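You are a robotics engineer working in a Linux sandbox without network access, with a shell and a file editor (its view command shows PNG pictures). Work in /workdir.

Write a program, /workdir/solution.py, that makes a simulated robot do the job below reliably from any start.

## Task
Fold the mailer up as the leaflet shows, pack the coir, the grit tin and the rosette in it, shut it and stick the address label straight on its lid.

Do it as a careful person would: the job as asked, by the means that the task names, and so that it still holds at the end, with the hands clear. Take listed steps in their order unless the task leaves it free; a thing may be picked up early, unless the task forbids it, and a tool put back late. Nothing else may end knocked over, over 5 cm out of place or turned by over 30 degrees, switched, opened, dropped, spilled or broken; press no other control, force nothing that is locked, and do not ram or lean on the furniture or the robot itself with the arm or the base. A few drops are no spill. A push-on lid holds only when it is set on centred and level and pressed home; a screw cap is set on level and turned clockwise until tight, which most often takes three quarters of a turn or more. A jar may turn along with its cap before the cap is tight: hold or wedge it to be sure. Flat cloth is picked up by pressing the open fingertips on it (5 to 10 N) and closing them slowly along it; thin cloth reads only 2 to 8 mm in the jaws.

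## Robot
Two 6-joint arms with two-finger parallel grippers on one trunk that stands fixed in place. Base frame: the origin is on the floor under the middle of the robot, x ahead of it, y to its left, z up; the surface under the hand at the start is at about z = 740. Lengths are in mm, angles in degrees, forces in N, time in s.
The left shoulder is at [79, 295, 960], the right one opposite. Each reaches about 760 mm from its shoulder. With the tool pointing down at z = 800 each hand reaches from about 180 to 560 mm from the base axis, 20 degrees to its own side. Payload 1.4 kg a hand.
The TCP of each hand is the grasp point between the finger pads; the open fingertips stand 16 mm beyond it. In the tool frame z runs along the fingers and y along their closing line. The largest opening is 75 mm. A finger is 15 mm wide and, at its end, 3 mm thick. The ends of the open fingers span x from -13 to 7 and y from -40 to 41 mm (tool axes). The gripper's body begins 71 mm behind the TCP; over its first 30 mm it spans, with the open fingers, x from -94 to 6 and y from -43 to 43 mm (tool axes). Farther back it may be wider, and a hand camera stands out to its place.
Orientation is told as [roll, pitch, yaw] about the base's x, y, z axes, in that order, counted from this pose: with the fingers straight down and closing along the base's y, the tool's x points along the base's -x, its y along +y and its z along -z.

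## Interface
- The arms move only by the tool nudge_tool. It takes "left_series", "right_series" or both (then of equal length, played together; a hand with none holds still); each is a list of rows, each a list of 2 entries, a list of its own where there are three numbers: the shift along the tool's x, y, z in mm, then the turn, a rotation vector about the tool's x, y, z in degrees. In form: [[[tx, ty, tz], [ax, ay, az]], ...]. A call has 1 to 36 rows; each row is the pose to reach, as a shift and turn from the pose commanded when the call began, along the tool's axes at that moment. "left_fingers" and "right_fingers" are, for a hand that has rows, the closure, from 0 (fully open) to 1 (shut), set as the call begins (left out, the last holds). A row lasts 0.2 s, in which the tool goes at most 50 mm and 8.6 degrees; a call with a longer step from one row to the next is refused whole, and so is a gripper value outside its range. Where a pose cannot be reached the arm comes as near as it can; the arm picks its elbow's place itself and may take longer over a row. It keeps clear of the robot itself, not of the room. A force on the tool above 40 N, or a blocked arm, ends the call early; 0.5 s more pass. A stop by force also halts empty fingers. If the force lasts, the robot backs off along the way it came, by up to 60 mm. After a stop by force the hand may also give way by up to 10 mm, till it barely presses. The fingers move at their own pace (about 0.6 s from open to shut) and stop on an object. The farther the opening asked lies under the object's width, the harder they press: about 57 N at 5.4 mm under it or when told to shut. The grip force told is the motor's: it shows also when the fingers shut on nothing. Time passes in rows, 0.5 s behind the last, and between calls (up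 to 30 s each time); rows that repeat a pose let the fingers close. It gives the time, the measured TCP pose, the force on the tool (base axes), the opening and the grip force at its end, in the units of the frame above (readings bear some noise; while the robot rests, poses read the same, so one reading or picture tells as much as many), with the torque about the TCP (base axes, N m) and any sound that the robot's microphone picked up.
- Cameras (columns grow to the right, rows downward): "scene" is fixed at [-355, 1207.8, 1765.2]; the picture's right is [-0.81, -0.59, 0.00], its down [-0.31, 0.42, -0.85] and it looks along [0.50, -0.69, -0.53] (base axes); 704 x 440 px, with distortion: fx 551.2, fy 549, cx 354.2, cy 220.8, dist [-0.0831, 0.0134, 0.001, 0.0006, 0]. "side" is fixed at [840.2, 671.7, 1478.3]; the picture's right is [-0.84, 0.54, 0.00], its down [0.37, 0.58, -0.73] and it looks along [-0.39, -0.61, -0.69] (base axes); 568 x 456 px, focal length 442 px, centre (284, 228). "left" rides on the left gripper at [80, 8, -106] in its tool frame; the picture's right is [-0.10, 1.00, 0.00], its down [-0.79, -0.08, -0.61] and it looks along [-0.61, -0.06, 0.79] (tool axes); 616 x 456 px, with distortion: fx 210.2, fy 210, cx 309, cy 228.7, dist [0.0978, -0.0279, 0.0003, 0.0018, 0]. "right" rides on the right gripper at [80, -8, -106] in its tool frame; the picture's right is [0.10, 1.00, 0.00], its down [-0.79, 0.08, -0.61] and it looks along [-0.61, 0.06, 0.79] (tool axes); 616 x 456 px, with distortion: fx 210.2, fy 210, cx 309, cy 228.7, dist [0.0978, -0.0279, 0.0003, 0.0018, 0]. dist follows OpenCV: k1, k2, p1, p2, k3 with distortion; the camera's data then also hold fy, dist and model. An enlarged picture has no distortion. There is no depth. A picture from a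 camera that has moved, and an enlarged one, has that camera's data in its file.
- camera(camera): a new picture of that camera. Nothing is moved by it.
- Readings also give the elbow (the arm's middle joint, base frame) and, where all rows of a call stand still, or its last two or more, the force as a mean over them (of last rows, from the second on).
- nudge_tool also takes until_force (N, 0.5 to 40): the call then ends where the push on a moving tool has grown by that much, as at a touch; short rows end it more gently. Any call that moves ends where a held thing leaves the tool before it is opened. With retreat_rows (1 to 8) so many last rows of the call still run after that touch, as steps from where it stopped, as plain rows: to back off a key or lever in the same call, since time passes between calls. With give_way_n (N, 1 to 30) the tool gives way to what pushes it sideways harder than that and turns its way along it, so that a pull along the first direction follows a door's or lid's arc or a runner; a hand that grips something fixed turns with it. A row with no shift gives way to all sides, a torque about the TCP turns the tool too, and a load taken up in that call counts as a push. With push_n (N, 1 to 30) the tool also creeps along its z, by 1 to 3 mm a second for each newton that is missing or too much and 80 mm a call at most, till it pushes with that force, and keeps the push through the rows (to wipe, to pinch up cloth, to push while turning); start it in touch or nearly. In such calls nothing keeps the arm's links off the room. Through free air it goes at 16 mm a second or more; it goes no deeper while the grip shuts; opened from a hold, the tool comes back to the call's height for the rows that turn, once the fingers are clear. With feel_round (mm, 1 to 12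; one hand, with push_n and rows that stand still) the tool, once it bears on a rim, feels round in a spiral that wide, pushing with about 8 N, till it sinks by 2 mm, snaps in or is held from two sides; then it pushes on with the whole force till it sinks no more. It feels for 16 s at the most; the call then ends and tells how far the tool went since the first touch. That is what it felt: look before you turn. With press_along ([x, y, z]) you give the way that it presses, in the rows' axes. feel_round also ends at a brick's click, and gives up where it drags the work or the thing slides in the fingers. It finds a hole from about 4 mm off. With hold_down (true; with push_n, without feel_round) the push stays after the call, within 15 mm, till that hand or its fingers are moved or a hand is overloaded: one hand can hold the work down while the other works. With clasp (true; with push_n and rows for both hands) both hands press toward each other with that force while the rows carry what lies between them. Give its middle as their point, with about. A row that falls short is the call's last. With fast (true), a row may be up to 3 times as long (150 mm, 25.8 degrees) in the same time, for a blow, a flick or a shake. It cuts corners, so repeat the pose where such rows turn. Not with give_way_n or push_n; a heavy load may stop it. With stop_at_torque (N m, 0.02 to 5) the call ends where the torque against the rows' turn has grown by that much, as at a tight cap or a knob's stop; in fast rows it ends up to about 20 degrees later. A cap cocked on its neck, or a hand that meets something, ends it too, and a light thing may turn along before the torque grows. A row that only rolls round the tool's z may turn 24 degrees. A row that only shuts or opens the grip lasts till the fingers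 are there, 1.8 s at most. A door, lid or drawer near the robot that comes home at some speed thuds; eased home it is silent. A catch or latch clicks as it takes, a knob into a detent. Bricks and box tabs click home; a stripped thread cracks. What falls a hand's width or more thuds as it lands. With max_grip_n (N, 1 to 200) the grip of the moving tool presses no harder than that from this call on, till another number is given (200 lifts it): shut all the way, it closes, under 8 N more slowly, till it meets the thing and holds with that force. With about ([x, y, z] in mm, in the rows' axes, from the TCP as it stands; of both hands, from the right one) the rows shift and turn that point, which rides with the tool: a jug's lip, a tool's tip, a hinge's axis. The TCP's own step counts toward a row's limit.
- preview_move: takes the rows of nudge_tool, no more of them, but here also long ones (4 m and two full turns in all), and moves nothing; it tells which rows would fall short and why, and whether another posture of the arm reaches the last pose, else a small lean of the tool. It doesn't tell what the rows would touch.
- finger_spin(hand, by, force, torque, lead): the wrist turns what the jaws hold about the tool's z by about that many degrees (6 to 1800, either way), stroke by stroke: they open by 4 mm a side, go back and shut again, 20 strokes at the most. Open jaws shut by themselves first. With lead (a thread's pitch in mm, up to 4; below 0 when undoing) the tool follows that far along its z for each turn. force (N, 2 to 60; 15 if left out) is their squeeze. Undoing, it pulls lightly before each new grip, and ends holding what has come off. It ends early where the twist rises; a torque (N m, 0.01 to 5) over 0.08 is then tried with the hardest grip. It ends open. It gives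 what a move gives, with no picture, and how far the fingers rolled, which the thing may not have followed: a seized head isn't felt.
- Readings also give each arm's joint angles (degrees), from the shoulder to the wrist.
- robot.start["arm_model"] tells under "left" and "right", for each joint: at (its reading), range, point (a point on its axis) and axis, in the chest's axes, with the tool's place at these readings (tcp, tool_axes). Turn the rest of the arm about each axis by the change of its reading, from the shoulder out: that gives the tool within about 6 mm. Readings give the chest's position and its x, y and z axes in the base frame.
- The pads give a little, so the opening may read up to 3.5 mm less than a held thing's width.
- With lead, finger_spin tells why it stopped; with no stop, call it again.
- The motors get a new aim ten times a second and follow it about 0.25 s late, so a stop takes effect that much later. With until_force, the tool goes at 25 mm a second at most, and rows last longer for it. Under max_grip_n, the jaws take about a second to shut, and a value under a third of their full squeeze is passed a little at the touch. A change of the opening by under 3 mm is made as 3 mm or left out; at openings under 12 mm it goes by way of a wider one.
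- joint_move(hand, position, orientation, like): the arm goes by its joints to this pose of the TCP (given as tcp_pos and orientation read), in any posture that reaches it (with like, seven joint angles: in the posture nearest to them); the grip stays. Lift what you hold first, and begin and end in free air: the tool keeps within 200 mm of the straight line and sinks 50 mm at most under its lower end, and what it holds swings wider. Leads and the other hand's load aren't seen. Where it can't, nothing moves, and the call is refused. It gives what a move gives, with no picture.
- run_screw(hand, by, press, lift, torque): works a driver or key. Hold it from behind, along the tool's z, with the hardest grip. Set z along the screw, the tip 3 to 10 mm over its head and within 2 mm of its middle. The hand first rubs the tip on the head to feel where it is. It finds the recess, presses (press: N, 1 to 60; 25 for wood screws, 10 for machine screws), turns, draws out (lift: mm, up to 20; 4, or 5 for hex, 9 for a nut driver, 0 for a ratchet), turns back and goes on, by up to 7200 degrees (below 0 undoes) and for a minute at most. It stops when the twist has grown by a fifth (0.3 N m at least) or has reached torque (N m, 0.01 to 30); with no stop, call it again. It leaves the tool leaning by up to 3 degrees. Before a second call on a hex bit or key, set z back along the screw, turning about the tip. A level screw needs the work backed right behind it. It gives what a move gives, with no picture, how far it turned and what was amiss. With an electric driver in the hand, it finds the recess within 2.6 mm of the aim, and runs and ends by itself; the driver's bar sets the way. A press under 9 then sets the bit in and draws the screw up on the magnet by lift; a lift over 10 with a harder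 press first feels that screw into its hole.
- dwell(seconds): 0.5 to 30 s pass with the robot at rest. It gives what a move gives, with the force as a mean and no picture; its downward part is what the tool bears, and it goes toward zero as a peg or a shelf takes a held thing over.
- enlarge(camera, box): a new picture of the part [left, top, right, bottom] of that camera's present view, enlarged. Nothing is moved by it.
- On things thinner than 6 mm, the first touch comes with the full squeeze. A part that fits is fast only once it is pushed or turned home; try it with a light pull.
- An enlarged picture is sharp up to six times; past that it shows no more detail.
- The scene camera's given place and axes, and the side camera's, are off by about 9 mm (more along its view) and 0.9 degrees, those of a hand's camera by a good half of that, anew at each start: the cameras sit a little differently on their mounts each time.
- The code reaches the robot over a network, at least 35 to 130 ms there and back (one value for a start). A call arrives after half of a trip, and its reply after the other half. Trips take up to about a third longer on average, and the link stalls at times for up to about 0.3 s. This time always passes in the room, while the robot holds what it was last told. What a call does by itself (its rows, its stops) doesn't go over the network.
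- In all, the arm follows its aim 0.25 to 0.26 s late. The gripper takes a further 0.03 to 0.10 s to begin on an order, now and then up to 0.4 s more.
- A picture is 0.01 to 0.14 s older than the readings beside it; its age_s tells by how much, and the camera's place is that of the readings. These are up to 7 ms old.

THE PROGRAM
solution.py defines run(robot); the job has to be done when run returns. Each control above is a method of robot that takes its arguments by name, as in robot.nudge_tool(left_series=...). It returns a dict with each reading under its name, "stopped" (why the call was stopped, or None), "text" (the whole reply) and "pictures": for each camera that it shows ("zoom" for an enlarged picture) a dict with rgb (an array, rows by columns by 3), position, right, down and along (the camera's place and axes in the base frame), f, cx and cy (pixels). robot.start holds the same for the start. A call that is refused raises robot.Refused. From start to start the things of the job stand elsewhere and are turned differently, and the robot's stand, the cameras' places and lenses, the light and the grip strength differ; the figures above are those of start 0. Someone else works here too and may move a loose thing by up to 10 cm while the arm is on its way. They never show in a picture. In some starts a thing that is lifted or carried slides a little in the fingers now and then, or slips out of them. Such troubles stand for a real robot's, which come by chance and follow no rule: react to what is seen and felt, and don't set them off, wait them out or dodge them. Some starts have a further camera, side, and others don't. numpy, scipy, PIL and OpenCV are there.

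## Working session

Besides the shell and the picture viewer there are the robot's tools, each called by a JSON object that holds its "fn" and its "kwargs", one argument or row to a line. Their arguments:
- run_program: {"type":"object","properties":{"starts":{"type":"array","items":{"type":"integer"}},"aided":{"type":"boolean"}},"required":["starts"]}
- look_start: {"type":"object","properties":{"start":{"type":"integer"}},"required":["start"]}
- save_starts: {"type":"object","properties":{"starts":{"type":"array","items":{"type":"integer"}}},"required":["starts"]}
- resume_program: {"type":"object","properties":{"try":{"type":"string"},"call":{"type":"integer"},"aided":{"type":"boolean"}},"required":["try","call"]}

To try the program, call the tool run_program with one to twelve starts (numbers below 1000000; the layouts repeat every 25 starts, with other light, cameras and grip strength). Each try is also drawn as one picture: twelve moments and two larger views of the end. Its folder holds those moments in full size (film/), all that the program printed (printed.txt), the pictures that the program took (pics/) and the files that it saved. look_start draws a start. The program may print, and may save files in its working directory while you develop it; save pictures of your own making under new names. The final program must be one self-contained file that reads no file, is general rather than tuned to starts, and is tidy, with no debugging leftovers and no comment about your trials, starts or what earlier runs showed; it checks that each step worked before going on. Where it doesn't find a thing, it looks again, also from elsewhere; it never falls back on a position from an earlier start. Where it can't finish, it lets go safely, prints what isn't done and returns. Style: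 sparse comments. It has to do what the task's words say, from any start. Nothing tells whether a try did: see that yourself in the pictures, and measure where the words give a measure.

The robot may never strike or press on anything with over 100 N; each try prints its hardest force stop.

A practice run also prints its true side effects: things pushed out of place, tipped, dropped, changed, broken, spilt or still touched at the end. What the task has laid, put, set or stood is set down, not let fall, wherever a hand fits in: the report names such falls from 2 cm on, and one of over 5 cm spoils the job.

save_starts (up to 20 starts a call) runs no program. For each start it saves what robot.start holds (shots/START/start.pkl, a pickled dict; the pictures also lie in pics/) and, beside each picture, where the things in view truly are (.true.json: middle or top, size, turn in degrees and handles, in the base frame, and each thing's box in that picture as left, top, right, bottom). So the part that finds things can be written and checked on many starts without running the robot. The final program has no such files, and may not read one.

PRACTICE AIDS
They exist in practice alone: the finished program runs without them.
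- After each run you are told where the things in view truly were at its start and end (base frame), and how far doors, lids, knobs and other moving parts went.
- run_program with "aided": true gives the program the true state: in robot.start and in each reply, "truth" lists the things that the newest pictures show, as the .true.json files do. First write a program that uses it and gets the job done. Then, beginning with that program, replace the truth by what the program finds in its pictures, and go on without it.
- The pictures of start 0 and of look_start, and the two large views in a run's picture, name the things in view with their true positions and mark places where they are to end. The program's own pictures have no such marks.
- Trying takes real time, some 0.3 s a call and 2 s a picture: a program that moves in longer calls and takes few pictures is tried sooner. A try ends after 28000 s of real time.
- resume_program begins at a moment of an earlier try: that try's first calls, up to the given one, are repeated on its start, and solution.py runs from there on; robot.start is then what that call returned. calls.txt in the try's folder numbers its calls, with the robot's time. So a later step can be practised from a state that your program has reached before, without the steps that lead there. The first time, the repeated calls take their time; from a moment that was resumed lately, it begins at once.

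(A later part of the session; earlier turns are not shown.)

```bash
cd /workdir; cat job.py
```

```text
from eye import *
def clearance(B,M,points):
    "How far the things around stay from points that are given in the axes of M."
    P=points@M.R.T+M.o
    d=np.array([abs((P-F.o)@F.R)-size for F,size in B.things])
    return (norm(np.maximum(d,0),2)+np.minimum(d.max(2),0)).min(initial=25)
def spot(B,x,poses,turn=20,yaw=0,spare=5,slack=0):
    """The place near x and yaw where the mailer lies clear of the things around, and the hands reach their poses without meeting any.
    Its present place will do if that is worse by no more than slack."""
    now=B.place; card=(B.box.edges(now.o)[0]-now.o)@now.R; card=card[(card[:,2]<60)&(abs(card[:,1])>104)]
    hands=np.concatenate([HAND@T.T+p-ROOM.o for _,(p,T) in poses(ROOM)]); hands=hands[(hands[:,2]<88)&(abs(hands[:,1])>120)]
    def crowding(M):
        free=clearance(B,M,card)
        return -free+3*max(8-free,0)+.1*abs(M.o[1])+.7*abs(M.yaw-yaw)+.4*abs(M.o[0]-x)-slack*(M is now)
    places=[now]+[Frame(x+dx,y,a) for dx in (-45,-30,-15,0,15) if x+dx>=280 for y in range(-130,141,10) for a in range(-turn,turn+1,4)]; best=np.inf,None
    for cost,M in sorted(zip(map(crowding,places),places),key=lambda c:c[0]):
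        if cost>=best[0]: break
        cost+=2.5*max(0,12-clearance(B,M,hands))
        if cost>=best[0]: continue
        cost+=3*max(0,3-min(clearance(B,Frame(*(now.o+(M.o-now.o)*k)[:2],now.yaw+(M.yaw-now.yaw)*k),card) for k in (.3,.65)))
        cost+=4*max(0,spare-min(B.margin(h,pose) for h,pose in poses(M)))
        if cost<best[0]: best=cost,M
    best[1].cost=best[0]
    return best[1]
def drag(B,T,a,b,z=0,out=0):
    "Two fingertips press on the card and slide it to T."
    def P(F,h,up,pitch=None):
        A=rv((0,-(pitches[h] if pitch is None else pitch),0))@rv((-SG[h]*out,0,0))@DOWN
        return F.o+F.axes(h)@(a,b,z+up)-A@TIP,A
    pitches={h:max((0,10,20,30),key=lambda v:min(8,B.margin(h,P(B.place,h,90,v),P(T,h,70,v)))) for h in SG}
    for _ in range(3):
        B.travel({h:P(B.place,h,90) for h in SG},{L:0,R:0}); M=look(B,L)
        if norm(P(M,L,90)[0]-B.cmd[L][0])<25: break
    B.go({h:P(M,h,14) for h in SG},rest=1)
    for h in SG: B.feel(h)
    goal={h:B.pose(h)[0]+P(T,h,0)[0]-P(M,h,0)[0] for h in SG}
    for _ in range(3):
        d={h:(goal[h]-B.pose(h)[0])*(1,1,0) for h in SG}; far=max(map(norm,d.values())); n=int(far/12)+1
        if far<5: break
        B.shift({h:[d[h]*min(1,i/n) for i in range(1,n+2)] for h in SG},push_n=6,along=-UP)
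    for h in SG: B.level(h)
    B.shift({h:[UP*z for z in (4,15,40,70)] for h in SG}); B.sync(L,R); B.expect(T)
    B.travel({h:lookout(T,h) for h in SG}); look(B,L,15)
def holding(B,h): return 1<B.width(h)<14
def off(M,T): return norm(M.o-T.o)+3*abs(M.yaw-T.yaw)
def pry_pose(M,h,z,roll=0):
    return turned(M(h,(206,162,z),lean(-15.6,5.7),pad=(0,37.5,0)),M.o+M.axes(h)@(206,95,0),M.R[:,0]*SG[h]*roll)
def pry(B,h):
    "One fingertip pins the lid, the other bears on the wing's edge, and the hand rolls the wing up."
    P=lambda M,z: pry_pose(M,h,z)
    M=approach(B,h,lambda M:P(M,80),75); B.go({h:P(M,22)},rest=1); B.settle(h); B.go({h:P(M,10)}); B.feel(h)
    inward=-M.axes(h)[:,1]; axis=np.cross(UP,inward); half=vec(0,37.5*np.sign(B.cmd[h][1][:,1]@inward),0); p=B.pose(h)[0]
    B.shift({h:[inward*min(24,5*i) for i in range(1,8)]},push_n=3,along=-UP)
    B.shift({h:[-inward*(18-(B.pose(h)[0]-p)@inward)]*2},push_n=3,along=-UP)
    press=dict(push_n=21,along=-UP); B.shift({h:[0*UP]*5},**press)
    for _ in range(12):
        if vec(*B.last[h+'_moment'])@axis<-.0075*B.force(h)[2]: break
        B.turn(h,axis,1.2,TIP-half,**press)
    B.jaws(h,0,6,max_grip_n=9,**press)
    held=B.width(h)>62
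    if held: B.turn(h,axis,36,TIP+half,**press)
    B.jaws(h,75,max_grip_n=200); B.sync(h); B.shift({h:[(UP-inward*.4)*z for z in (4,8,12,25,40)]}); B.sync(h)
    return held
def wing_pose(M,h,wall,lid,wing,skew=0,r=69,out=0,z=0):
    "The hand on its wing. wall and lid are counted from the table, and skew turns the hand in the wing's plane."
    run=vec(cd(lid),0,sd(lid)); across=vec(0,cd(wing),0)+vec(-sd(lid),0,cd(lid))*sd(wing)
    return M(h,vec(64+69*cd(wall),93+out,1.5+69*sd(wall)+z)+r*run+56*across,across*cd(skew)+run*sd(skew),-run,vec(-3,0,-2))
def pinch_wing(B,h):
    "Slides a finger under the wing that has been pried up, and closes on it."
    M=approach(B,h,lambda M:wing_pose(M,h,0,0,35,out=45,z=75),46,**{h+'_wing':8}); inward=-M.axes(h)[:,1]
    P=lambda out,z=0: wing_pose(M,h,0,0,35,out=out,z=z); lacking=lambda: (P(0)[0]-B.pose(h)[0])@inward
    B.go({h:[P(32,30),P(32,8)]},{h:46},rest=1); B.settle(h); B.feel(h,4)
    for _ in range(3):
        B.sync(h); B.go({h:lifted(B.cmd[h],3.5)},rest=1); B.settle(h); B.shift({h:[inward*lacking()*min(1,i/5) for i in range(1,7)]})
        if lacking()<6: break
    B.jaws(h,0,4); B.cmd[h]=P(0)[0]+B.cmd[h][0]-B.pose(h)[0],B.cmd[h][1]
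def pin_pose(M,h,z): return M(h,(-32,35,z),lean(-18,10),0)
def wing_spot(B,h,slack=0):
    grips=[(0,0,35,0,69,32,8),(0,0,35,0,69,45,75),(12,12,33),(25,25,30),(45,45,26,3),(70,70,20,10),(46,46,18,16)]
    return spot(B,310,lambda M:[(h,pry_pose(M,h,12,44)),(OTHER[h],pin_pose(M,OTHER[h],0))]+[(h,wing_pose(M,h,*v)) for v in grips],slack=slack)
def crease_spot(B,h):
    o=OTHER[h]; grips=[(46,46,18,16),(144,144,-10,32,69,0,-10),(160,138,-10,32,66,0,-4),(158,102,4,26,66),(100,80,6,26,66,0,14)]
    return spot(B,405,lambda M:[(h,wing_pose(M,h,*v)) for v in grips]+[(o,crease_pose(M,o,22,50,56))],yaw=4*SG[h])
def crease_pose(M,h,a,b,z,ahead=7): return M(h,(a,b,z),lean(ahead,5),0)
def grip_wing(B,h):
    "Takes the wing where it stands in the air, unless the hand has it."
    for _ in range(3):
        if holding(B,h): return
        B.jaws(h,44); B.go({h:drawn(B.cmd[h],45)}); M=review(B,h,shift=15,back=20,lid=15,**{h+'_wing':10}); wall=B.box.A['back']; lid=wall+B.box.A['lid']
        pose=wing_pose(M,h,wall,lid,B.box.A[h+' wing'],np.interp(lid,(25,46,90),(3,16,26)),66)
        B.travel({h:drawn(pose,50)},{h:44}); B.go({h:pose},step=15,rest=1); B.settle(h); B.jaws(h,0)
    need(holding(B,h),'the wing cannot be held')
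def take_wing(B):
    "Gets a wing between one hand's fingers."
    B.first=h=B.first or min(SG,key=lambda h:wing_spot(B,h).cost+crease_spot(B,h).cost)
    if B.box.A['back']>14: return grip_wing(B,h)
    for _ in range(6):
        for _ in range(4):
            T=wing_spot(B,h,8)
            if off(B.place,T)<10: break
            drag(B,T,10,135)
        if not pry(B,h): continue
        B.expect(**{h+'_wing':12}); pinch_wing(B,h)
        if holding(B,h): return
        B.jaws(h,46); B.go({h:lifted(drawn(B.cmd[h],40),60)}); review(B,h,**{h+'_wing':8})
    raise Failed('the blank could not be lifted')
def raise_back(B):
    "Swings the back wall up by the wing while the other hand pins the base."
    h=B.first; o=OTHER[h]; M=B.place; wall=B.box.A['back']
    G=lambda angle,wing,skew=0,**k: wing_pose(M,h,angle,angle,wing,skew,**k)
    H=lambda z: pin_pose(M,o,z)
    B.travel({o:H(70)},{o:0})
    if wall<35:
        B.go({o:H(14)},rest=1); B.hold(o,22)
        B.go({h:[G(*v) for v in [(12,33),(25,30),(45,26,3),(70,20,10),(90,15,22),(70,16,20),(46,18,16)] if v[0]>wall]},step=12,rest=1); B.unhold(o,30*UP)
    wall=np.clip(wall,46,70); B.expect(back=wall-8); need(holding(B,h),'the wing slipped out')
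    M=crease_spot(B,h); B.go({h:G(wall,18,16),o:H(40)},step=15); B.go({o:H(14)},rest=1); B.hold(o,22)
    B.go({h:[G(70,16,22),G(90,10,30),G(104,0,32),G(106,0,32,z=-10)]},step=12,rest=1); B.unhold(o,M.axes(o)@(-12,10,25))
    B.go({o:[M(o,(-55,120,60),lean(-20,10),0),M(o,(-45,210,130),lean(-14,8),0)]})
    B.go({h:[G(125,-5,32,z=-10),G(144,-10,32,z=-10)],o:M(o,(40,220,130),lean(-3,5),0)},step=16,rest=1)
    B.expect(M,back=60,lid=0,**{h+'_wing':0}); need(holding(B,h),'the wing slipped out')
def crease_back(B):
    "Presses the back wall nearly flat, so that it springs back to upright."
    h=B.first; o=OTHER[h]; B.expect(back=137,lid=8,**{h+'_wing':-5}); M=look(B,o,12,free=False,back=10,lid=12,**{h+'_wing':8})
    out=(B.cmd[h][0]-wing_pose(M,h,144,144,-10,32)[0])@M.axes(h)[:,1]; B.expect(back=75,lid=0)
    print('out',out)  #D
    G=lambda wall,lid,wing=-10,force=0,z=0,skew=32: lead(h,wing_pose(M,h,wall,lid,wing,skew,66,out,z),force*M.R@(sd(lid),0,-cd(lid)))
    P=lambda *v: crease_pose(M,o,*v)
    B.go({o:[P(22,50,110,0),P(22,50,56)]},rest=1)
    for wall,force in ((142,3),(156,7),(167,6),(173,6),(178,5)):
        B.go({h:G(min(wall,160),138,z=-4),o:lead(o,P(64+57*cd(wall),50,2+60*sd(wall)),M.R@(-force,0,-2*force),TIP)},step=5,rest=1)
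    B.go({h:[G(158,120,-3,3),G(158,102,4,4,skew=26)]},step=8,rest=1)
    B.go({h:[G(155,124,-2,skew=26),G(138,122,0,skew=26)],o:[B.cmd[o],P(20,50,60)]},step=12); B.go({o:[P(40,70,110,0),P(90,230,130,0)]})
    B.go({h:[G(120,100,4,0,8,26),G(100,80,6,0,14,26)]},step=12,rest=1); B.expect(M,back=85,lid=-22,left_back_ear=-38,right_back_ear=-38,**{h+'_wing':2})
def wall_pose(M,h,angle,wall=None,depth=34,width=0):
    "The hand at an angle to the base, with the front wall's edge on the lower finger."
    wall=angle if wall is None else wall; up=vec(-cd(angle),0,sd(angle))
    return M(h,vec(-64-69.5*cd(wall),52,1.5+69.5*sd(wall))-depth*up+width/2*vec(sd(angle),0,cd(angle)),up*cd(24)+(0,sd(24),0),0)
def reared(M,angle):
    "The box tipped backward about the foot of its back wall."
    F=M.moved(); F.o,F.R=turned((M.o,M.R),M.o+64*M.R[:,0],M.R[:,1]*angle)
    return F
def rear_pose(M,h,angle,z=10): return wing_pose(M,h,80-angle,56-angle,5,26,66,z=z)
def front_poses(M,h):
    o=OTHER[h]; F=reared(M.moved(-10),12)
    return [(h,rear_pose(M,h,17)),(h,drawn(rear_pose(M,h,17),42)),(o,wall_pose(F,o,52,0,0,56)),(o,wall_pose(F,o,52)),(o,wall_pose(M.moved(10),o,91))]
def front_edge(B,h):
    "How high the front wall's edge stands over the table."
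    wall=B.box.A['front']
    return (B.box.o+B.box.R@(-64-69.5*cd(wall),52*SG[h],69.5*sd(wall)))[2]-TABLE
def take_front(B,h):
    "Gets a finger under the front wall's edge and closes on it."
    F=B.place; F.o,F.R=B.box.o,B.box.R; pitch=np.degrees(np.arcsin(-F.R[2,0])); angle=max(50,62-pitch); wall=min(angle,B.box.A['front'])
    P=lambda *v: wall_pose(F,h,angle,*v); depth=min(34,(front_edge(B,h)-12)/sd(angle+pitch))
    B.travel({h:lifted(P(wall,0,56),40)},{h:75}); B.settle(h); B.go({h:[P(wall,0,56),P(wall,depth,58)]},step=12,rest=1)
    for k,width in ((.25,45),(.55,24),(1,0)): B.insist({h:P(wall+(angle-wall)*k,34,width)},{h:width},rest=2)
    if not holding(B,h): B.jaws(h,75); B.leave(h,drawn(B.cmd[h],70))
    return holding(B,h)
def tip_back(B,h):
    "The box is tipped backward by the wing, so that the other hand can take the front wall."
    o=OTHER[h]; grip_wing(B,h); was=B.place; M=spot(B,380,lambda M:front_poses(M,h),32,12*SG[h]); half=Frame(*(was.o+M.o)[:2]/2,(was.yaw+M.yaw)/2); z=18
    print(M.o,M.yaw,M.cost)  #D
    B.go({h:[rear_pose(half,h,-20,14),rear_pose(M,h,-10,14),rear_pose(M,h,5,14),rear_pose(M,h,17,z)]},step=12,rest=1)
    F=reared(M.moved(12),10); B.box=Mailer(F.o,F.R,B.box.A); B.expect(back=76,lid=-28)
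    for attempt in range(4):
        need(holding(B,h),'the wing slipped out')
        B.travel({o:lifted(lookout(B.place,o),25)},{o:75}); look(B,o,18,5,front=2+4*attempt,back=6,lid=8,**{h+'_wing':7})
        print('edge',front_edge(B,o))  #D
        if front_edge(B,o)<36 and z<70: z+=min(36,52-front_edge(B,o)); B.go({h:rear_pose(M,h,17,z)},step=12,rest=1); B.box.o[2]+=12
        elif take_front(B,o): break
    B.jaws(h,36); B.go({h:drawn(B.cmd[h],42)},step=15); B.expect(B.place,back=86,lid=-23,**{h+'_wing':0})
def raise_front(B):
    "Stands the front wall up, and keeps hold of it."
    h=B.first; o=OTHER[h]
    if B.box.A['front']<15: tip_back(B,h)
    else: take_front(B,o)
    need(holding(B,o),'the front wall was missed'); M=B.place
    B.go({o:[lifted(wall_pose(M,o,76),12),wall_pose(M,o,91)]},step=10,turn=4,rest=1); B.expect(front=40); need(holding(B,o),'the front wall slipped out')
    B.expect(front=85); review(B,h,0,shift=15,front=7,back=6,lid=6,**{h+'_wing':8})
def tow(B,h,T):
    "Slides the box, held by a wall, to T."
    B.go({h:carried(B.cmd[h],B.place,T)},step=15,turn=4,rest=2); B.expect(T)
# For each angle of an ear: how far out and how high it is pushed, and the hand's heading and leans.
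BACK_EAR=vec((-46,50,26,265,4,46),(0,46,26,240,10,44),(30,42,29,220,2,45),(60,38,34,198,-24,40),(90,36,36,197,-34,22),(170,44,36,198,-37,20))
FRONT_EAR=vec((0,42,36,208,-8,8),(90,42,36,208,-12,15),(170,44,36,208,0,21))
def ear_pose(M,h,end,wall,angle,gap=4,force=0,beyond=0,up=0):
    "end is -1 for a front ear and 1 for a back ear."
    angles,*table=(BACK_EAR if end>0 else FRONT_EAR).T; r,z,cam,ahead,out=(np.interp(angle,angles,v) for v in table); r+=beyond
    n=vec(-end*cd(angle),-sd(angle),0); p=vec(end*(64+z*cd(wall)/sd(wall)-r*sd(angle)),100+r*cd(angle),z+up)-n*gap
    return lead(h,M(h,p,lean(ahead,out),cam,vec(4,0,16)),M.axes(h)@n*force)
def ear_poses(M,h):
    return [(h,ear_pose(M,h,end,88,*v)) for end,*v in ((1,-46,28,0,42),(1,-20),(1,0),(1,30),(1,60),(1,90),(1,176),(-1,0,24),(-1,176))]
def fold_ear(B,h,end):
    "Bends an ear far enough in to stay in."
    wall='back' if end>0 else 'front'; ear=h+' '+wall+' ear'; start=-46 if end>0 and B.box.A[ear]<20 else 0; M=B.place
    P=lambda *v,**k: ear_pose(M,h,end,B.box.A[wall],*v,**k)
    behind=[M(h,(45,205,112),lean(-14,32),245),P(start,28,beyond=45,up=25),P(start,28,beyond=42),P(start,28,beyond=4)] if end>0 else [P(0,24,beyond=10,up=75),P(0,24,beyond=8)]
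    B.travel({h:behind[0]},{h:0}); B.go({h:behind[1:]},rest=1)
    B.go({h:[P(a,4,2) for a in (start,start/2,0,30,60,90,120,140,160)]+[P(176,4,5)]},step=8,rest=2)
    B.go({h:[P(140),P(110),P(100,up=25),P(100,up=70)]},step=15,rest=1)
    B.expect(**{ear:85}); look(B,h,12,front=2,back=3,lid=3,**{h+'_front_ear':35 if end<0 else 2,h+'_back_ear':45 if end>0 else 5})
def fold_ears(B,h):
    for end,ear in ((1,' back ear'),(-1,' front ear')):
        for _ in range(3):
            if B.box.A[h+ear]<80: fold_ear(B,h,end)
        need(B.box.A[h+ear]>=62,'the '+h+ear+' does not stay in')
    B.travel({h:B.place(h,(-40,140,150),lean(-15,15),-130)})
def set_front(B,h,angle,within):
    "Turns the front wall with the other hand, which holds it. Past upright, its ears would jam on the table."
    o=OTHER[h]
    for _ in range(6):
        M=review(B,h,front=6,back=5,lid=4,**{h+'_front_ear':6,h+'_back_ear':6}); more=angle-B.box.A['front']
        if abs(more)<within: return M
        B.go({o:turned(B.cmd[o],M.o-64*M.R[:,0],M.R[:,1]*more)},rest=2); B.expect(front=angle)
    need(abs(more)<4,'the front wall does not stand upright')
def stand_back(B,h):
    "Pushes the back wall upright by the wing."
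    for _ in range(3):
        if B.box.A['back']>86: return
        M=B.place; lid=B.box.A['back']+B.box.A['lid']; P=lambda a,b: M(h,(64+a+66*cd(lid),b,70+66*sd(lid)),slant(40,0),(0,0,-1))
        B.travel({h:P(40,200)}); B.go({h:[P(45,125),P(-45,125),P(10,125),P(10,200)]},step=12); B.expect(back=89,lid=B.box.A['lid']+8); review(B,h,back=5,lid=6)
< truncated lines 222-265 >
...grip(M,h,z)
    M=approach(B,h,lambda M:S(M,105),36,shift=5); B.go({h:S(M,85)},rest=1); B.settle(h); B.go({h:S(M,30)},rest=1); B.settle(h); B.jaws(h,0)
    need(B.width(h)>5,'the side wall was missed')
def side_poses(M,h): return [(h,side_pose(M,h,*v)) for v in ((235,165,30),(262,80,58),(160,57,62),(54,72,45,75),(100,92))]
def first_ears(B):
    h=B.first; o=OTHER[h]
    tow(B,o,spot(B,385,lambda M:ear_poses(M,h)+[(h,ears_grip(M,h,100,13)),(o,wall_pose(M,o,85))])); B.hold(o,18); set_front(B,h,85.5,2.6)
    fold_ears(B,h); set_front(B,h,88,1.7); stand_back(B,h); hold_ears(B,h); B.unhold(o,0*UP); let_go(B,o,30)
def second_ears(B):
    h=B.first; o=OTHER[h]; review(B,o,0,front=12,back=8); need(min(B.box.A['front'],B.box.A['back'])>78,'the ears do not hold the walls up')
    tow(B,h,spot(B,385,lambda M:ear_poses(M,o)+side_poses(M,o)+[(h,ears_grip(M,h,100,13))])); review(B,o); fold_ears(B,o)
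def lock_side(B,h):
    clicks=B.clicks+2; raise_side(B,h); roll(B,h); seat(B,h,clicks)
    if B.clicks<clicks:
        review(B,h,**{h+'_outer':14,h+'_top':12,h+'_inner':12}); need(B.box.A[h+' outer']>82,'the '+h+' wall does not lock')
    B.expect(**{h+'_outer':90,h+'_top':85,h+'_inner':95})
def first_side(B): lock_side(B,OTHER[B.first])
PACKING=Frame(400,10,0)
def second_side(B):
    h=B.first; o=OTHER[h]; hold_side(B,o)
    if holding(B,h): let_go(B,h,40); B.expect(**{h+'_front_ear':84,h+'_back_ear':80})
    review(B,h,0,**{h+'_front_ear':8,h+'_back_ear':8})
    tow(B,o,spot(B,385,lambda M:side_poses(M,h)+[(o,side_grip(M,o,30))])); lock_side(B,h)
def to_packing(B):
    h=B.first; o=OTHER[h]; B.travel({h:lookout(B.place,h)})
    if not holding(B,o): hold_side(B,o)
    B.travel({h:lookout(PACKING,h)}); tow(B,o,PACKING); let_go(B,o,40); review(B,o)
# For each of the goods: its widths, where along the box it lands and where it is slid to, and the hand's lean.
GOODS={'coir':((44,64),-49,-49,20),'grit tin':((51,),21,10,14),'rosette':((43,),65,59,8)}
def grasp(place,side,tilt):
    "A hand that closes across side and leans toward it, with its fingertips at place."
    T=axes(-UP*cd(tilt)-side*sd(tilt),side)
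    return place-T@vec(3,0,16),T
def best_grasp(B,name,F):
    "The heading, lean and width with which a thing is best taken."
    widths,_,_,least=GOODS[name]; turns=[(F.yaw+90*k,widths[k%2]) for k in range(4)] if name=='coir' else [(turn,widths[0]) for turn in range(0,360,15)]
    def worth(g):
        reach=B.margin(L,*(grasp(F.o+UP*z,g[0],g[1]) for z in (10,80)))
        return min(reach,8)+reach/50+g[0][1]/4-(g[1]-least)/3-(g[2]-widths[0])/2
    return max(((rv(UP*turn)[:,0],least+more,width) for turn,width in turns for more in (0,6,12)),key=worth)
def fetch(B,name):
    "Takes one of the goods off the board; gives the lean of the hand."
    side,tilt,width=best_grasp(B,name,B.seen[name]); opening=min(75,width+24)
    F=close_in(B,L,name,lambda F:grasp(F.o+UP*80,*best_grasp(B,name,F)[:2]),opening)
    side,tilt,width=min((best_grasp(B,name,F),(side,tilt,width)),key=lambda g:(name!='coir')*-g[0]@B.cmd[L][1][:,0]); G=lambda z: grasp(F.o+UP*z,side,tilt)
    B.go({L:G(45)},{L:min(75,width+24)},rest=1); B.settle(L); B.go({L:G(16)},step=12,rest=1); B.settle(L,tries=1); B.feel(L,4); foot=B.tip(L)[2]-TABLE
    need(foot<20,'a finger landed on the '+name)
    B.go({L:G(foot+4)},rest=1); B.jaws(L,0,6,max_grip_n=12); need(abs(B.width(L)-width)<8,'the '+name+' was missed')
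    need(B.go({L:[G(foot+20),G(75)]},step=15),'the '+name+' slipped')
    return tilt
def put(B,name,tilt):
    _,land,b,_=GOODS[name]; P=lambda M,b,z: grasp(M.o+M.R@(-2,b,z),M.R[:,1],tilt)
    B.travel({L:P(B.place,190,100)},step=25); M=approach(B,L,lambda M:P(M,land,105)); B.settle(L); need(B.width(L)>30,'the '+name+' slipped')
    need(B.go({L:[P(M,land,30),P(M,land,10),P(M,b,8)]},step=12,rest=1),'the '+name+' did not go in')
    B.jaws(L,B.width(L)+8,max_grip_n=200); B.go({L:[P(M,b+10*sd(tilt),25),P(M,b+30*sd(tilt),115)]},step=20)
def unpacked(B):
    "The goods that are not seen in the box."
    M=approach(B,L,lambda M:M(L,(-15,20,135),lean(-15,5)),0); cam=B.shot(L).view(B.err)
    for name in GOODS: B.judge_thing(name,spy(cam,name,3,M,90),cam)  #D
    return [name for name in GOODS if spy(cam,name,3,M,90) is None]
def pack(B):
    left=list(GOODS)
    for _ in range(4):
        try:
            scout(B,L,*left)
            for name in left: put(B,name,fetch(B,name))
        except Failed as trouble:
            print(trouble)  #D
            B.jaws(L,min(75,B.width(L)+12),max_grip_n=200); B.go({L:lifted(B.cmd[L],max(0,880-B.cmd[L][0][2]))})
        left=unpacked(B)
        if not left: return
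    raise Failed('not packed: '+', '.join(left))
def lid_angle(B): return B.box.A['back']+B.box.A['lid']-90
def on_lid(lid,u,v=0):
    "A point u along the lid from its hinge and v off its inner face; lid is counted from upright."
    return vec(64-u*sd(lid)-v*cd(lid),0,70+u*cd(lid)-v*sd(lid))
def hold_front(B,h,b,out):
    P=lambda M,z,a=-63: M(h,(a,b,z),lean(0,out),0)
    M=approach(B,h,lambda M:P(M,120,-80),30); B.go({h:[P(M,85),P(M,45)]},rest=1); B.settle(h); B.jaws(h,0)
    need(B.width(h)>1,'the front wall was missed')
def leave_front(B,h):
    B.jaws(h,30); B.sync(h); B.shift({h:[B.place.axes(h)@(-z/8,z/3,z) for z in (10,30,50,80,110)]}); B.travel({h:lookout(B.place,h)})
def turn_wing(B,h):
    "Pinches a wing and turns it forward."
    M=B.place; lid=lid_angle(B); wing=max(B.box.A[h+' wing'],-lid/2); P=lambda lid,wing: wing_pose(M,h,90,90+lid,wing,38,72)
    B.travel({h:drawn(P(lid,wing),60)},{h:44}); B.go({h:P(lid,wing)},rest=1); B.jaws(h,0)
    if B.width(h)>1: B.go({h:[P(lid+(8-lid)*k,wing+(104-wing)*k) for k in (.25,.5,.75,1)]+[P(4,80),P(0,56)]},step=12,rest=1)
    B.jaws(h,30); B.leave(h,drawn(B.cmd[h],55))
    B.expect(lid=lid/2+90-B.box.A['back'],**{h+'_wing':45}); review(B,h,0,shift=12,lid=8,**{h+'_wing':22})
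def squeeze_wing(B,h):
    "The front finger pushes a wing inward, and the jaws press it onto the lid."
    M=B.place; lid=lid_angle(B); run=on_lid(lid,1)-on_lid(lid,0)
    def P(b,ahead,width,force=0):
        pose=M(h,on_lid(lid,64,ahead-width/2)+(0,b,0),run*sd(24)+(0,cd(24),0),-run)
        return lead(h,pose,M.axes(h)@(0,-force,0),TIP)
    B.travel({h:drawn(P(150,36,60),45)},{h:60}); B.go({h:P(150,36,60)},rest=1); B.settle(h); B.go({h:[P(75,34,60,2),P(54,26,60,2)]},step=10,rest=1)
    for b,ahead,width in ((49,22,42),(48,19,29),(48,15,19)): B.insist({h:P(b,ahead,width,1)},{h:width},rest=2)
    B.insist({h:P(56,28,46)},{h:46}); B.leave(h,[P(105,32,46),drawn(P(130,32,46),50)])
    B.expect(**{h+'_wing':85}); review(B,h,0,shift=12,lid=8,**{h+'_wing':22})
def fold_wing(B,h):
    review(B,h,0,lid=8,**{h+'_wing':8})
    for _ in range(5):
        if B.box.A[h+' wing']<40: turn_wing(B,h)
        elif B.box.A[h+' wing']<78: squeeze_wing(B,h)
    need(B.box.A[h+' wing']>70,'the '+h+' wing does not stay in')
def fold_flaps(B):
    B.travel({L:lookout(B.place,L)})
    if B.box.A['left wing']<70: hold_front(B,R,66,23); fold_wing(B,L); leave_front(B,R)
    if B.box.A['right wing']>=70 and B.box.A['tuck']>30: return
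    hold_front(B,L,52,42); fold_wing(B,R)
    for _ in range(3):
        if B.box.A['tuck']<35: fold_tuck(B,R)
    leave_front(B,L); need(B.box.A['tuck']>30,'the tuck flap does not stay in')
def way(angle): return vec(-sd(angle),0,cd(angle))
def tuck_pose(M,h,lid,angle):
    "The hand on the tuck flap, whose angle is counted from upright."
    out=np.interp(angle,[20,70],[38,28])
    return M(h,on_lid(lid,125)+30*way(angle)+(0,35,0),way(max(angle,3))*cd(out)+(0,sd(out),0),0)
def fold_tuck(B,h):
    M=review(B,h,56,lid=8,tuck=8); lid=lid_angle(B); now=lid+B.box.A['tuck']; P=lambda *v: tuck_pose(M,h,*v)
    B.travel({h:drawn(P(lid,now),70)}); B.go({h:P(lid,now)},rest=1); B.jaws(h,0)
    if B.width(h)>1: B.go({h:[P(-5,max(now,25)),P(-8,50),P(-12,76),P(-30,80),P(-10,62),P(-5,48)]},step=12,turn=5,rest=1)
    B.jaws(h,30); B.leave(h,drawn(B.cmd[h],70),rest=1); B.expect(lid=-10,tuck=50); review(B,h,shift=12,lid=8,tuck=22)
def shut_pose(M,h,lid,tuck,width,tilt,force=0,gap=2):
    "The near fingertip on the tuck flap."
    pose=M(h,on_lid(lid,125)+45*way(lid+tuck)-gap*way(lid+tuck+90)+(0,10,0),lean(-tilt,8),0,pad=way(tilt+90)*width/2)
    return lead(h,pose,M.R@way(lid+tuck+90)*force,TIP)
def shut(B,h):
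    "One hand tips the lid forward and bends the tuck flap in; the other presses the lid home."
    o=OTHER[h]; M=review(B,h,lid=6,tuck=8); lid=now=lid_angle(B); tuck=B.box.A['tuck']
    def P(lid,tuck,width,tilt,*v): return shut_pose(M,h,max(lid,now),tuck,width,tilt+.7*max(0,now-lid),*v)
    start=P(min(lid,10),tuck,75,28,0,18)
    B.travel({h:drawn(start,35)},{h:75}); B.go({h:start},rest=1); B.settle(h)
    B.go({h:[P(min(lid,10)+4,tuck,75,26),P(20,tuck+8,75,20,1),P(22,80,75,17,2)]},step=8,rest=1)
    for v in [(22,92,62,14,3),(22,106,54,12,3),(24,120,48,8,2)]: B.insist({h:P(*v)},{h:v[2]},step=8,rest=1)
    for lid in (36,48,56,63,69): B.insist({h:P(lid,120,48,lid-25,1)},step=8,rest=1)
    Q=lambda lid,gap: M(o,on_lid(lid,55,-gap)+(0,45,0),lean(-3,25),0)
    B.travel({o:Q(70,70)},{o:0}); B.go({o:Q(70,0)},step=10,rest=1); B.insist({h:drawn(B.cmd[h],50)},step=8,rest=1)
    B.go({o:[Q(lid,-3) for lid in (80,86,92)]},step=5,rest=1); B.hold(o,15)
    B.go({h:lifted(carried(B.cmd[h],M,M.moved(-20,SG[h]*60)),20)}); B.travel({h:lookout(M,h)}); B.unhold(o,70*UP)
    B.expect(lid=85,tuck=90,left_wing=90,right_wing=90); review(B,o,shift=15,lid=14,tuck=8)
def shut_box(B):
    shut(B,L); need(lid_angle(B)>85,'the lid does not stay shut')
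def label_pose(F,slew,tilt,z,back=0,a=0,roll=0):
    "The right hand on the outer front corner of the label, which is bent up by tilt; z is the height of the bend."
    end=way(90-tilt); up=end*cd(slew)+(0,sd(slew),0); bend=vec(a-15.3,39,z)
    pose=F(R,bend+end*16+up*back,up,np.cross(way(-tilt),up))
    return turned(pose,F.o+F.axes(R)@(bend*(1,.45,1)),-roll*F.R[:,0])
PEEL=[(26,71,28),(22,71),(22,90,0,0,8),(24,150)]
def slews(B,F):
    "The angles by which the hand may slew outward at the feeder, the best first."
    return sorted(range(-30,46,5),key=lambda slew:abs(slew)/8-min(10,B.margin(R,*[label_pose(F,slew,*v) for v in PEEL])))
def stick_pose(M,slew,z,back=0):
    return label_pose(M,slew,24,70+z,back,61.3-np.sqrt(61.3**2-min(z,30)**2),-8*min(1,z/30))
def press_pose(M,a,b,z): return M(L,(a,b,70+z),lean(5,20),0)
def watch_pose(M): return M(L,(50,105,175),lean(0,15))
def turn_box(B):
    "Turns the shut box so that the hand with the label can reach its lid."
    slew=slews(B,B.seen['label'])[0]
    poses=lambda M:[(R,stick_pose(M.moved(turn=turn),slew,*v)) for v in ((70,),(2,),(2,40)) for turn in (-8,0)]+[(L,press_pose(M,32,-33,10)),(L,watch_pose(M))]
    for _ in range(4):
        T=spot(B,410,poses,52,slack=20)
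        print(slew,T.o,T.yaw,T.cost)  #D
        if off(B.place,T)<10: break
        drag(B,T,0,75,70,14)
def feeder_view(F): return F(R,(-45,0,165),lean(-10,0))
def peel(B):
    "Pinches a corner of the label that stands over the feeder, and peels it up from there."
    park(B,L,R); F=close_in(B,R,'label',feeder_view,36); ranked=slews(B,F)
    slew=next((v for v in ranked if all(B.reaches(R,label_pose(F,v,*pose)) for pose in PEEL)),ranked[0]); P=lambda *v,**k: label_pose(F,slew,*v,**k); B.grip=slew
    print(slew)  #D
    B.travel({R:P(35,110,30)},{R:36}); B.travel({R:P(*PEEL[0])}); B.settle(R); B.go({R:P(22,71)},step=10,rest=1); B.settle(R)
    B.go({R:P(22,75)},{R:14},rest=2); B.jaws(R,0,4); pinched=B.tip(R)[2]
    for z,roll in ((79,2),(83,4),(86,6),(88,8),(90,10),(92,12)):
        B.go({R:P(22,z,roll=roll)},step=10,rest=2)
        if B.tip(R)[2]>pinched+7: break
    for z in (96,104): B.go({R:P(22,z)},step=10,rest=2); need(B.force(R)[2]>-14,'the label does not come off')
    B.go({R:P(*PEEL[3])},step=12,turn=2)
def held_label(B,slew):
    "How far the label has shifted and turned in the fingers, or None if it is not seen there."
    (p,T),(p0,T0)=B.pose(R),label_pose(ROOM,slew,0,0); Q=T@T0.T
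    return slip(B.shot(L).view(B.err),p+Q@(ROOM.o+(-15.3,-39,0)-p0),Q)
def dab(B,M,*spots):
    for a,b in spots:
        B.go({L:[press_pose(M,a,b,24),press_pose(M,a,b,9)]},rest=1); B.feel(L,12); B.shift({L:[UP*z for z in (5,15,30,30)]}); B.sync(L)
def stick(B):
    "Lays the label's far end on the lid, pins it and draws the fingers off the near end."
    slew=B.grip; M=review(B,L,0)
    def bring(): B.travel({R:stick_pose(M,slew,80)},step=20); B.go({R:stick_pose(M,slew,62)},rest=1); B.settle(R)
    bring(); B.travel({L:watch_pose(M)}); found=held_label(B,slew)
    print('slip',found)  #D
    if found is None:
        F=B.seen['label']; B.travel({R:lifted(B.cmd[R],40),L:lookout(M,L)}); B.travel({R:lifted(feeder_view(F),20)},step=20)
        need(spy(B.shot(R).view(B.err),'label',FOOT['label'],F) is None,'the label stayed on the feeder')
        bring(); B.travel({L:watch_pose(M)}); found=np.zeros(3)
    P=lambda *v: stick_pose(M.moved(*-found[:2]),slew-found[2],*v)
    B.go({R:P(55)},rest=1); B.settle(R); B.go({R:[P(z) for z in (44,36,28,20,11,2)]},step=3,rest=2)
    B.travel({L:press_pose(M,32,0,50)}); dab(B,M,(32,0),(32,-33)); B.go({L:[press_pose(M,8,-33,18),press_pose(M,8,-33,8)]},rest=1); B.hold(L,15)
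    B.jaws(R,12); B.go({R:P(2,40)},step=5,rest=1); B.unhold(L,25*UP); B.go({R:P(65,50)}); B.travel({R:lookout(M,R)})
def press(B):
    M=B.place; dab(B,M,(0,0),(32,33),(0,33),(-30,33),(-30,-33),(-30,0))
    B.go({L:press_pose(M,-30,0,60)}); M=review(B,L,lid=6,tuck=6); F=spy(B.shot(L).view(B.err),'label',70,M,60); print(F and (M.local(L,F.o),F.yaw-M.yaw)); B.pic(L,'a6'); B.pic(R,'a7')
def prepare(B):
    B.box=survey(B); B.set_gauge(B.box)  #D
    scout(B,L,*GOODS); scout(B,R,'label'); B.things=obstacles(B)
def release(B):
    "Lets go with both hands and takes them clear."
    B.pressed.clear()
    for h in SG:
        if B.width(h)>1: B.jaws(h,min(75,B.width(h)+28),max_grip_n=200)
        B.sync(h); back=drawn(B.cmd[h],45*cd(np.degrees(np.arcsin(-B.cmd[h][1][2,2]))))
        B.go({h:[back,lifted(back,max(20,905-back[0][2]))]},step=15); B.sync(h)
def take_stock(B):
    "Looks at a mailer that has been let go of, whose loose parts have sprung back."
    A=B.box.A; B.expect(B.place); loose=dict(back=15,lid=12,left_wing=15,right_wing=15,tuck=12)
    if A['front']>15 and max(A['left inner'],A['right inner'])<80: A['front']=45; loose.update(front=20,left_front_ear=15,right_front_ear=15)
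    for h in (OTHER[B.first],B.first): review(B,h,0,shift=18,**loose)
STEPS={'finding the things':[prepare],
 'raising the back wall':[take_wing,raise_back,crease_back],
 'the front wall, the ears and the first side wall':[raise_front,first_ears,second_ears,first_side],
 'the second side wall':[second_side],
 'setting the box down':[to_packing],
 'packing':[pack],
 'shutting the box':[fold_flaps,shut_box],
 'sticking the label on':[turn_box,peel,stick],
 'pressing the label down':[press]}
```

```bash
cd /workdir; sed -n 220,268p job.py
```

```text
        M=B.place; lid=B.box.A['back']+B.box.A['lid']; P=lambda a,b: M(h,(64+a+66*cd(lid),b,70+66*sd(lid)),slant(40,0),(0,0,-1))
        B.travel({h:P(40,200)}); B.go({h:[P(45,125),P(-45,125),P(10,125),P(10,200)]},step=12); B.expect(back=89,lid=B.box.A['lid']+8); review(B,h,back=5,lid=6)
def side_pose(M,h,b,z,out=0,w=0,force=(0,0),finger=-1,ahead=-29,a=-12):
    "finger is -1 for the inner finger and 1 for the outer one."
    up=unit(vec(np.tan(np.radians(ahead)),sd(out),cd(out)))
    return lead(h,M(h,(a,b,z),up,pad=vec(0,finger*cd(out),-finger*sd(out))*(w/2+1e-3)),M.axes(h)@vec(0,*force),TIP)
def ears_grip(M,h,b,z,a=2): return side_pose(M,h,b,z,ahead=-34,a=a)
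def hold_ears(B,h):
    "Pinches both ears where they meet, which keeps the front and back walls up."
    S=lambda M,*v: ears_grip(M,h,*v)
    M=approach(B,h,lambda M:S(M,130,110,-12),46,**{h+'_front_ear':5,h+'_back_ear':5})
    B.go({h:[S(M,106,90,-8),S(M,106,40),S(M,106,13)]},rest=1); B.settle(h)
    B.go({h:S(M,100,13)},{h:20},rest=1); B.settle(h); B.jaws(h,0)
    need(B.width(h)>1,'the ears were missed'); B.expect(**{h+'_front_ear':90,h+'_back_ear':90})
def let_go(B,h,width=36):
    B.jaws(h,width); B.sync(h); B.leave(h,lifted(B.cmd[h],105))
def raise_side(B,h,tilt=15):
    "The other hand tips the box, so that a finger gets under the side flap and stands it up."
    o=OTHER[h]; flat=B.cmd[o]; M=approach(B,h,lambda M:side_pose(M,h,235,165,30),0); S=lambda *a,**k: side_pose(M,h,*a,**k)
    def tipped(angle): return turned(flat,flat[0]+flat[1]@TIP,M.R@(SG[h]*angle,0,0))
    def P(angle,outer,out,r=60,gap=3,force=3):
        a=angle+outer; hinge=vec(-100+203*cd(angle),203*sd(angle))
        return S(*hinge+r*vec(cd(a),sd(a))+gap*vec(sd(a),-cd(a)),out,force=force*vec(-sd(a),cd(a)))
    B.go({h:S(255,175,35),o:tipped(tilt)},turn=3,rest=1)
    B.go({h:[S(270,130,50),S(262,80,58)]},rest=1); B.go({h:P(tilt,0,62,60,10,0)},step=12,rest=1)
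    for v in [(tilt,20,56),(tilt*.6,40,52),(0,62,48),(0,88,45)]:
        B.go({h:P(*v),o:tipped(v[0])},step=8,turn=3,rest=1)
    B.go({h:S(110,105,42,0,(-3,0))},step=8,rest=1)
def roll(B,h):
    "Rolls the inner wall over the ears and squeezes it down."
    M=B.place; S=lambda *a,**k: side_pose(M,h,*a,**k)
    B.go({h:S(104,110,42,75,(-3,0))},{h:75},step=8,rest=1)
    B.go({h:[S(72,102,45,75,(-3,-2)),S(54,72,45,75,(0,-4))]},step=8,rest=1)
    for w,out,z in [(60,34,22),(52,18,17),(46,0,15),(32,0,20),(18,0,28)]:
        B.insist({h:S(106,z,out,w,(0,0),1)},{h:w},rest=2)
def seat(B,h,clicks):
    "Strokes the double wall down till its tabs are heard to click into their slots."
    M=B.place; S=lambda z: side_pose(M,h,100,z,ahead=-27,a=-8)
    for force in (10,16,7,12):
        B.go({h:S(38)},step=12,rest=1); B.settle(h,tries=1); B.jaws(h,0,6,max_grip_n=force); B.go({h:S(8)},step=4,rest=1)
        B.sync(h); B.jaws(h,18,max_grip_n=200)
        if B.clicks>=clicks: break
    B.jaws(h,30); B.sync(h); B.leave(h,[S(50),S(100)]); B.expect(**{h+'_outer':85,h+'_top':82,h+'_inner':98})
def side_grip(M,h,z): return side_pose(M,h,100,z,ahead=-30,a=0)
def hold_side(B,h):
    S=lambda M,z: side_grip(M,h,z)
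    M=approach(B,h,lambda M:S(M,105),36,shift=5); B.go({h:S(M,85)},rest=1); B.settle(h); B.go({h:S(M,30)},rest=1); B.settle(h); B.jaws(h,0)
    need(B.width(h)>5,'the side wall was missed')
def side_poses(M,h): return [(h,side_pose(M,h,*v)) for v in ((235,165,30),(262,80,58),(160,57,62),(54,72,45,75),(100,92))]
```

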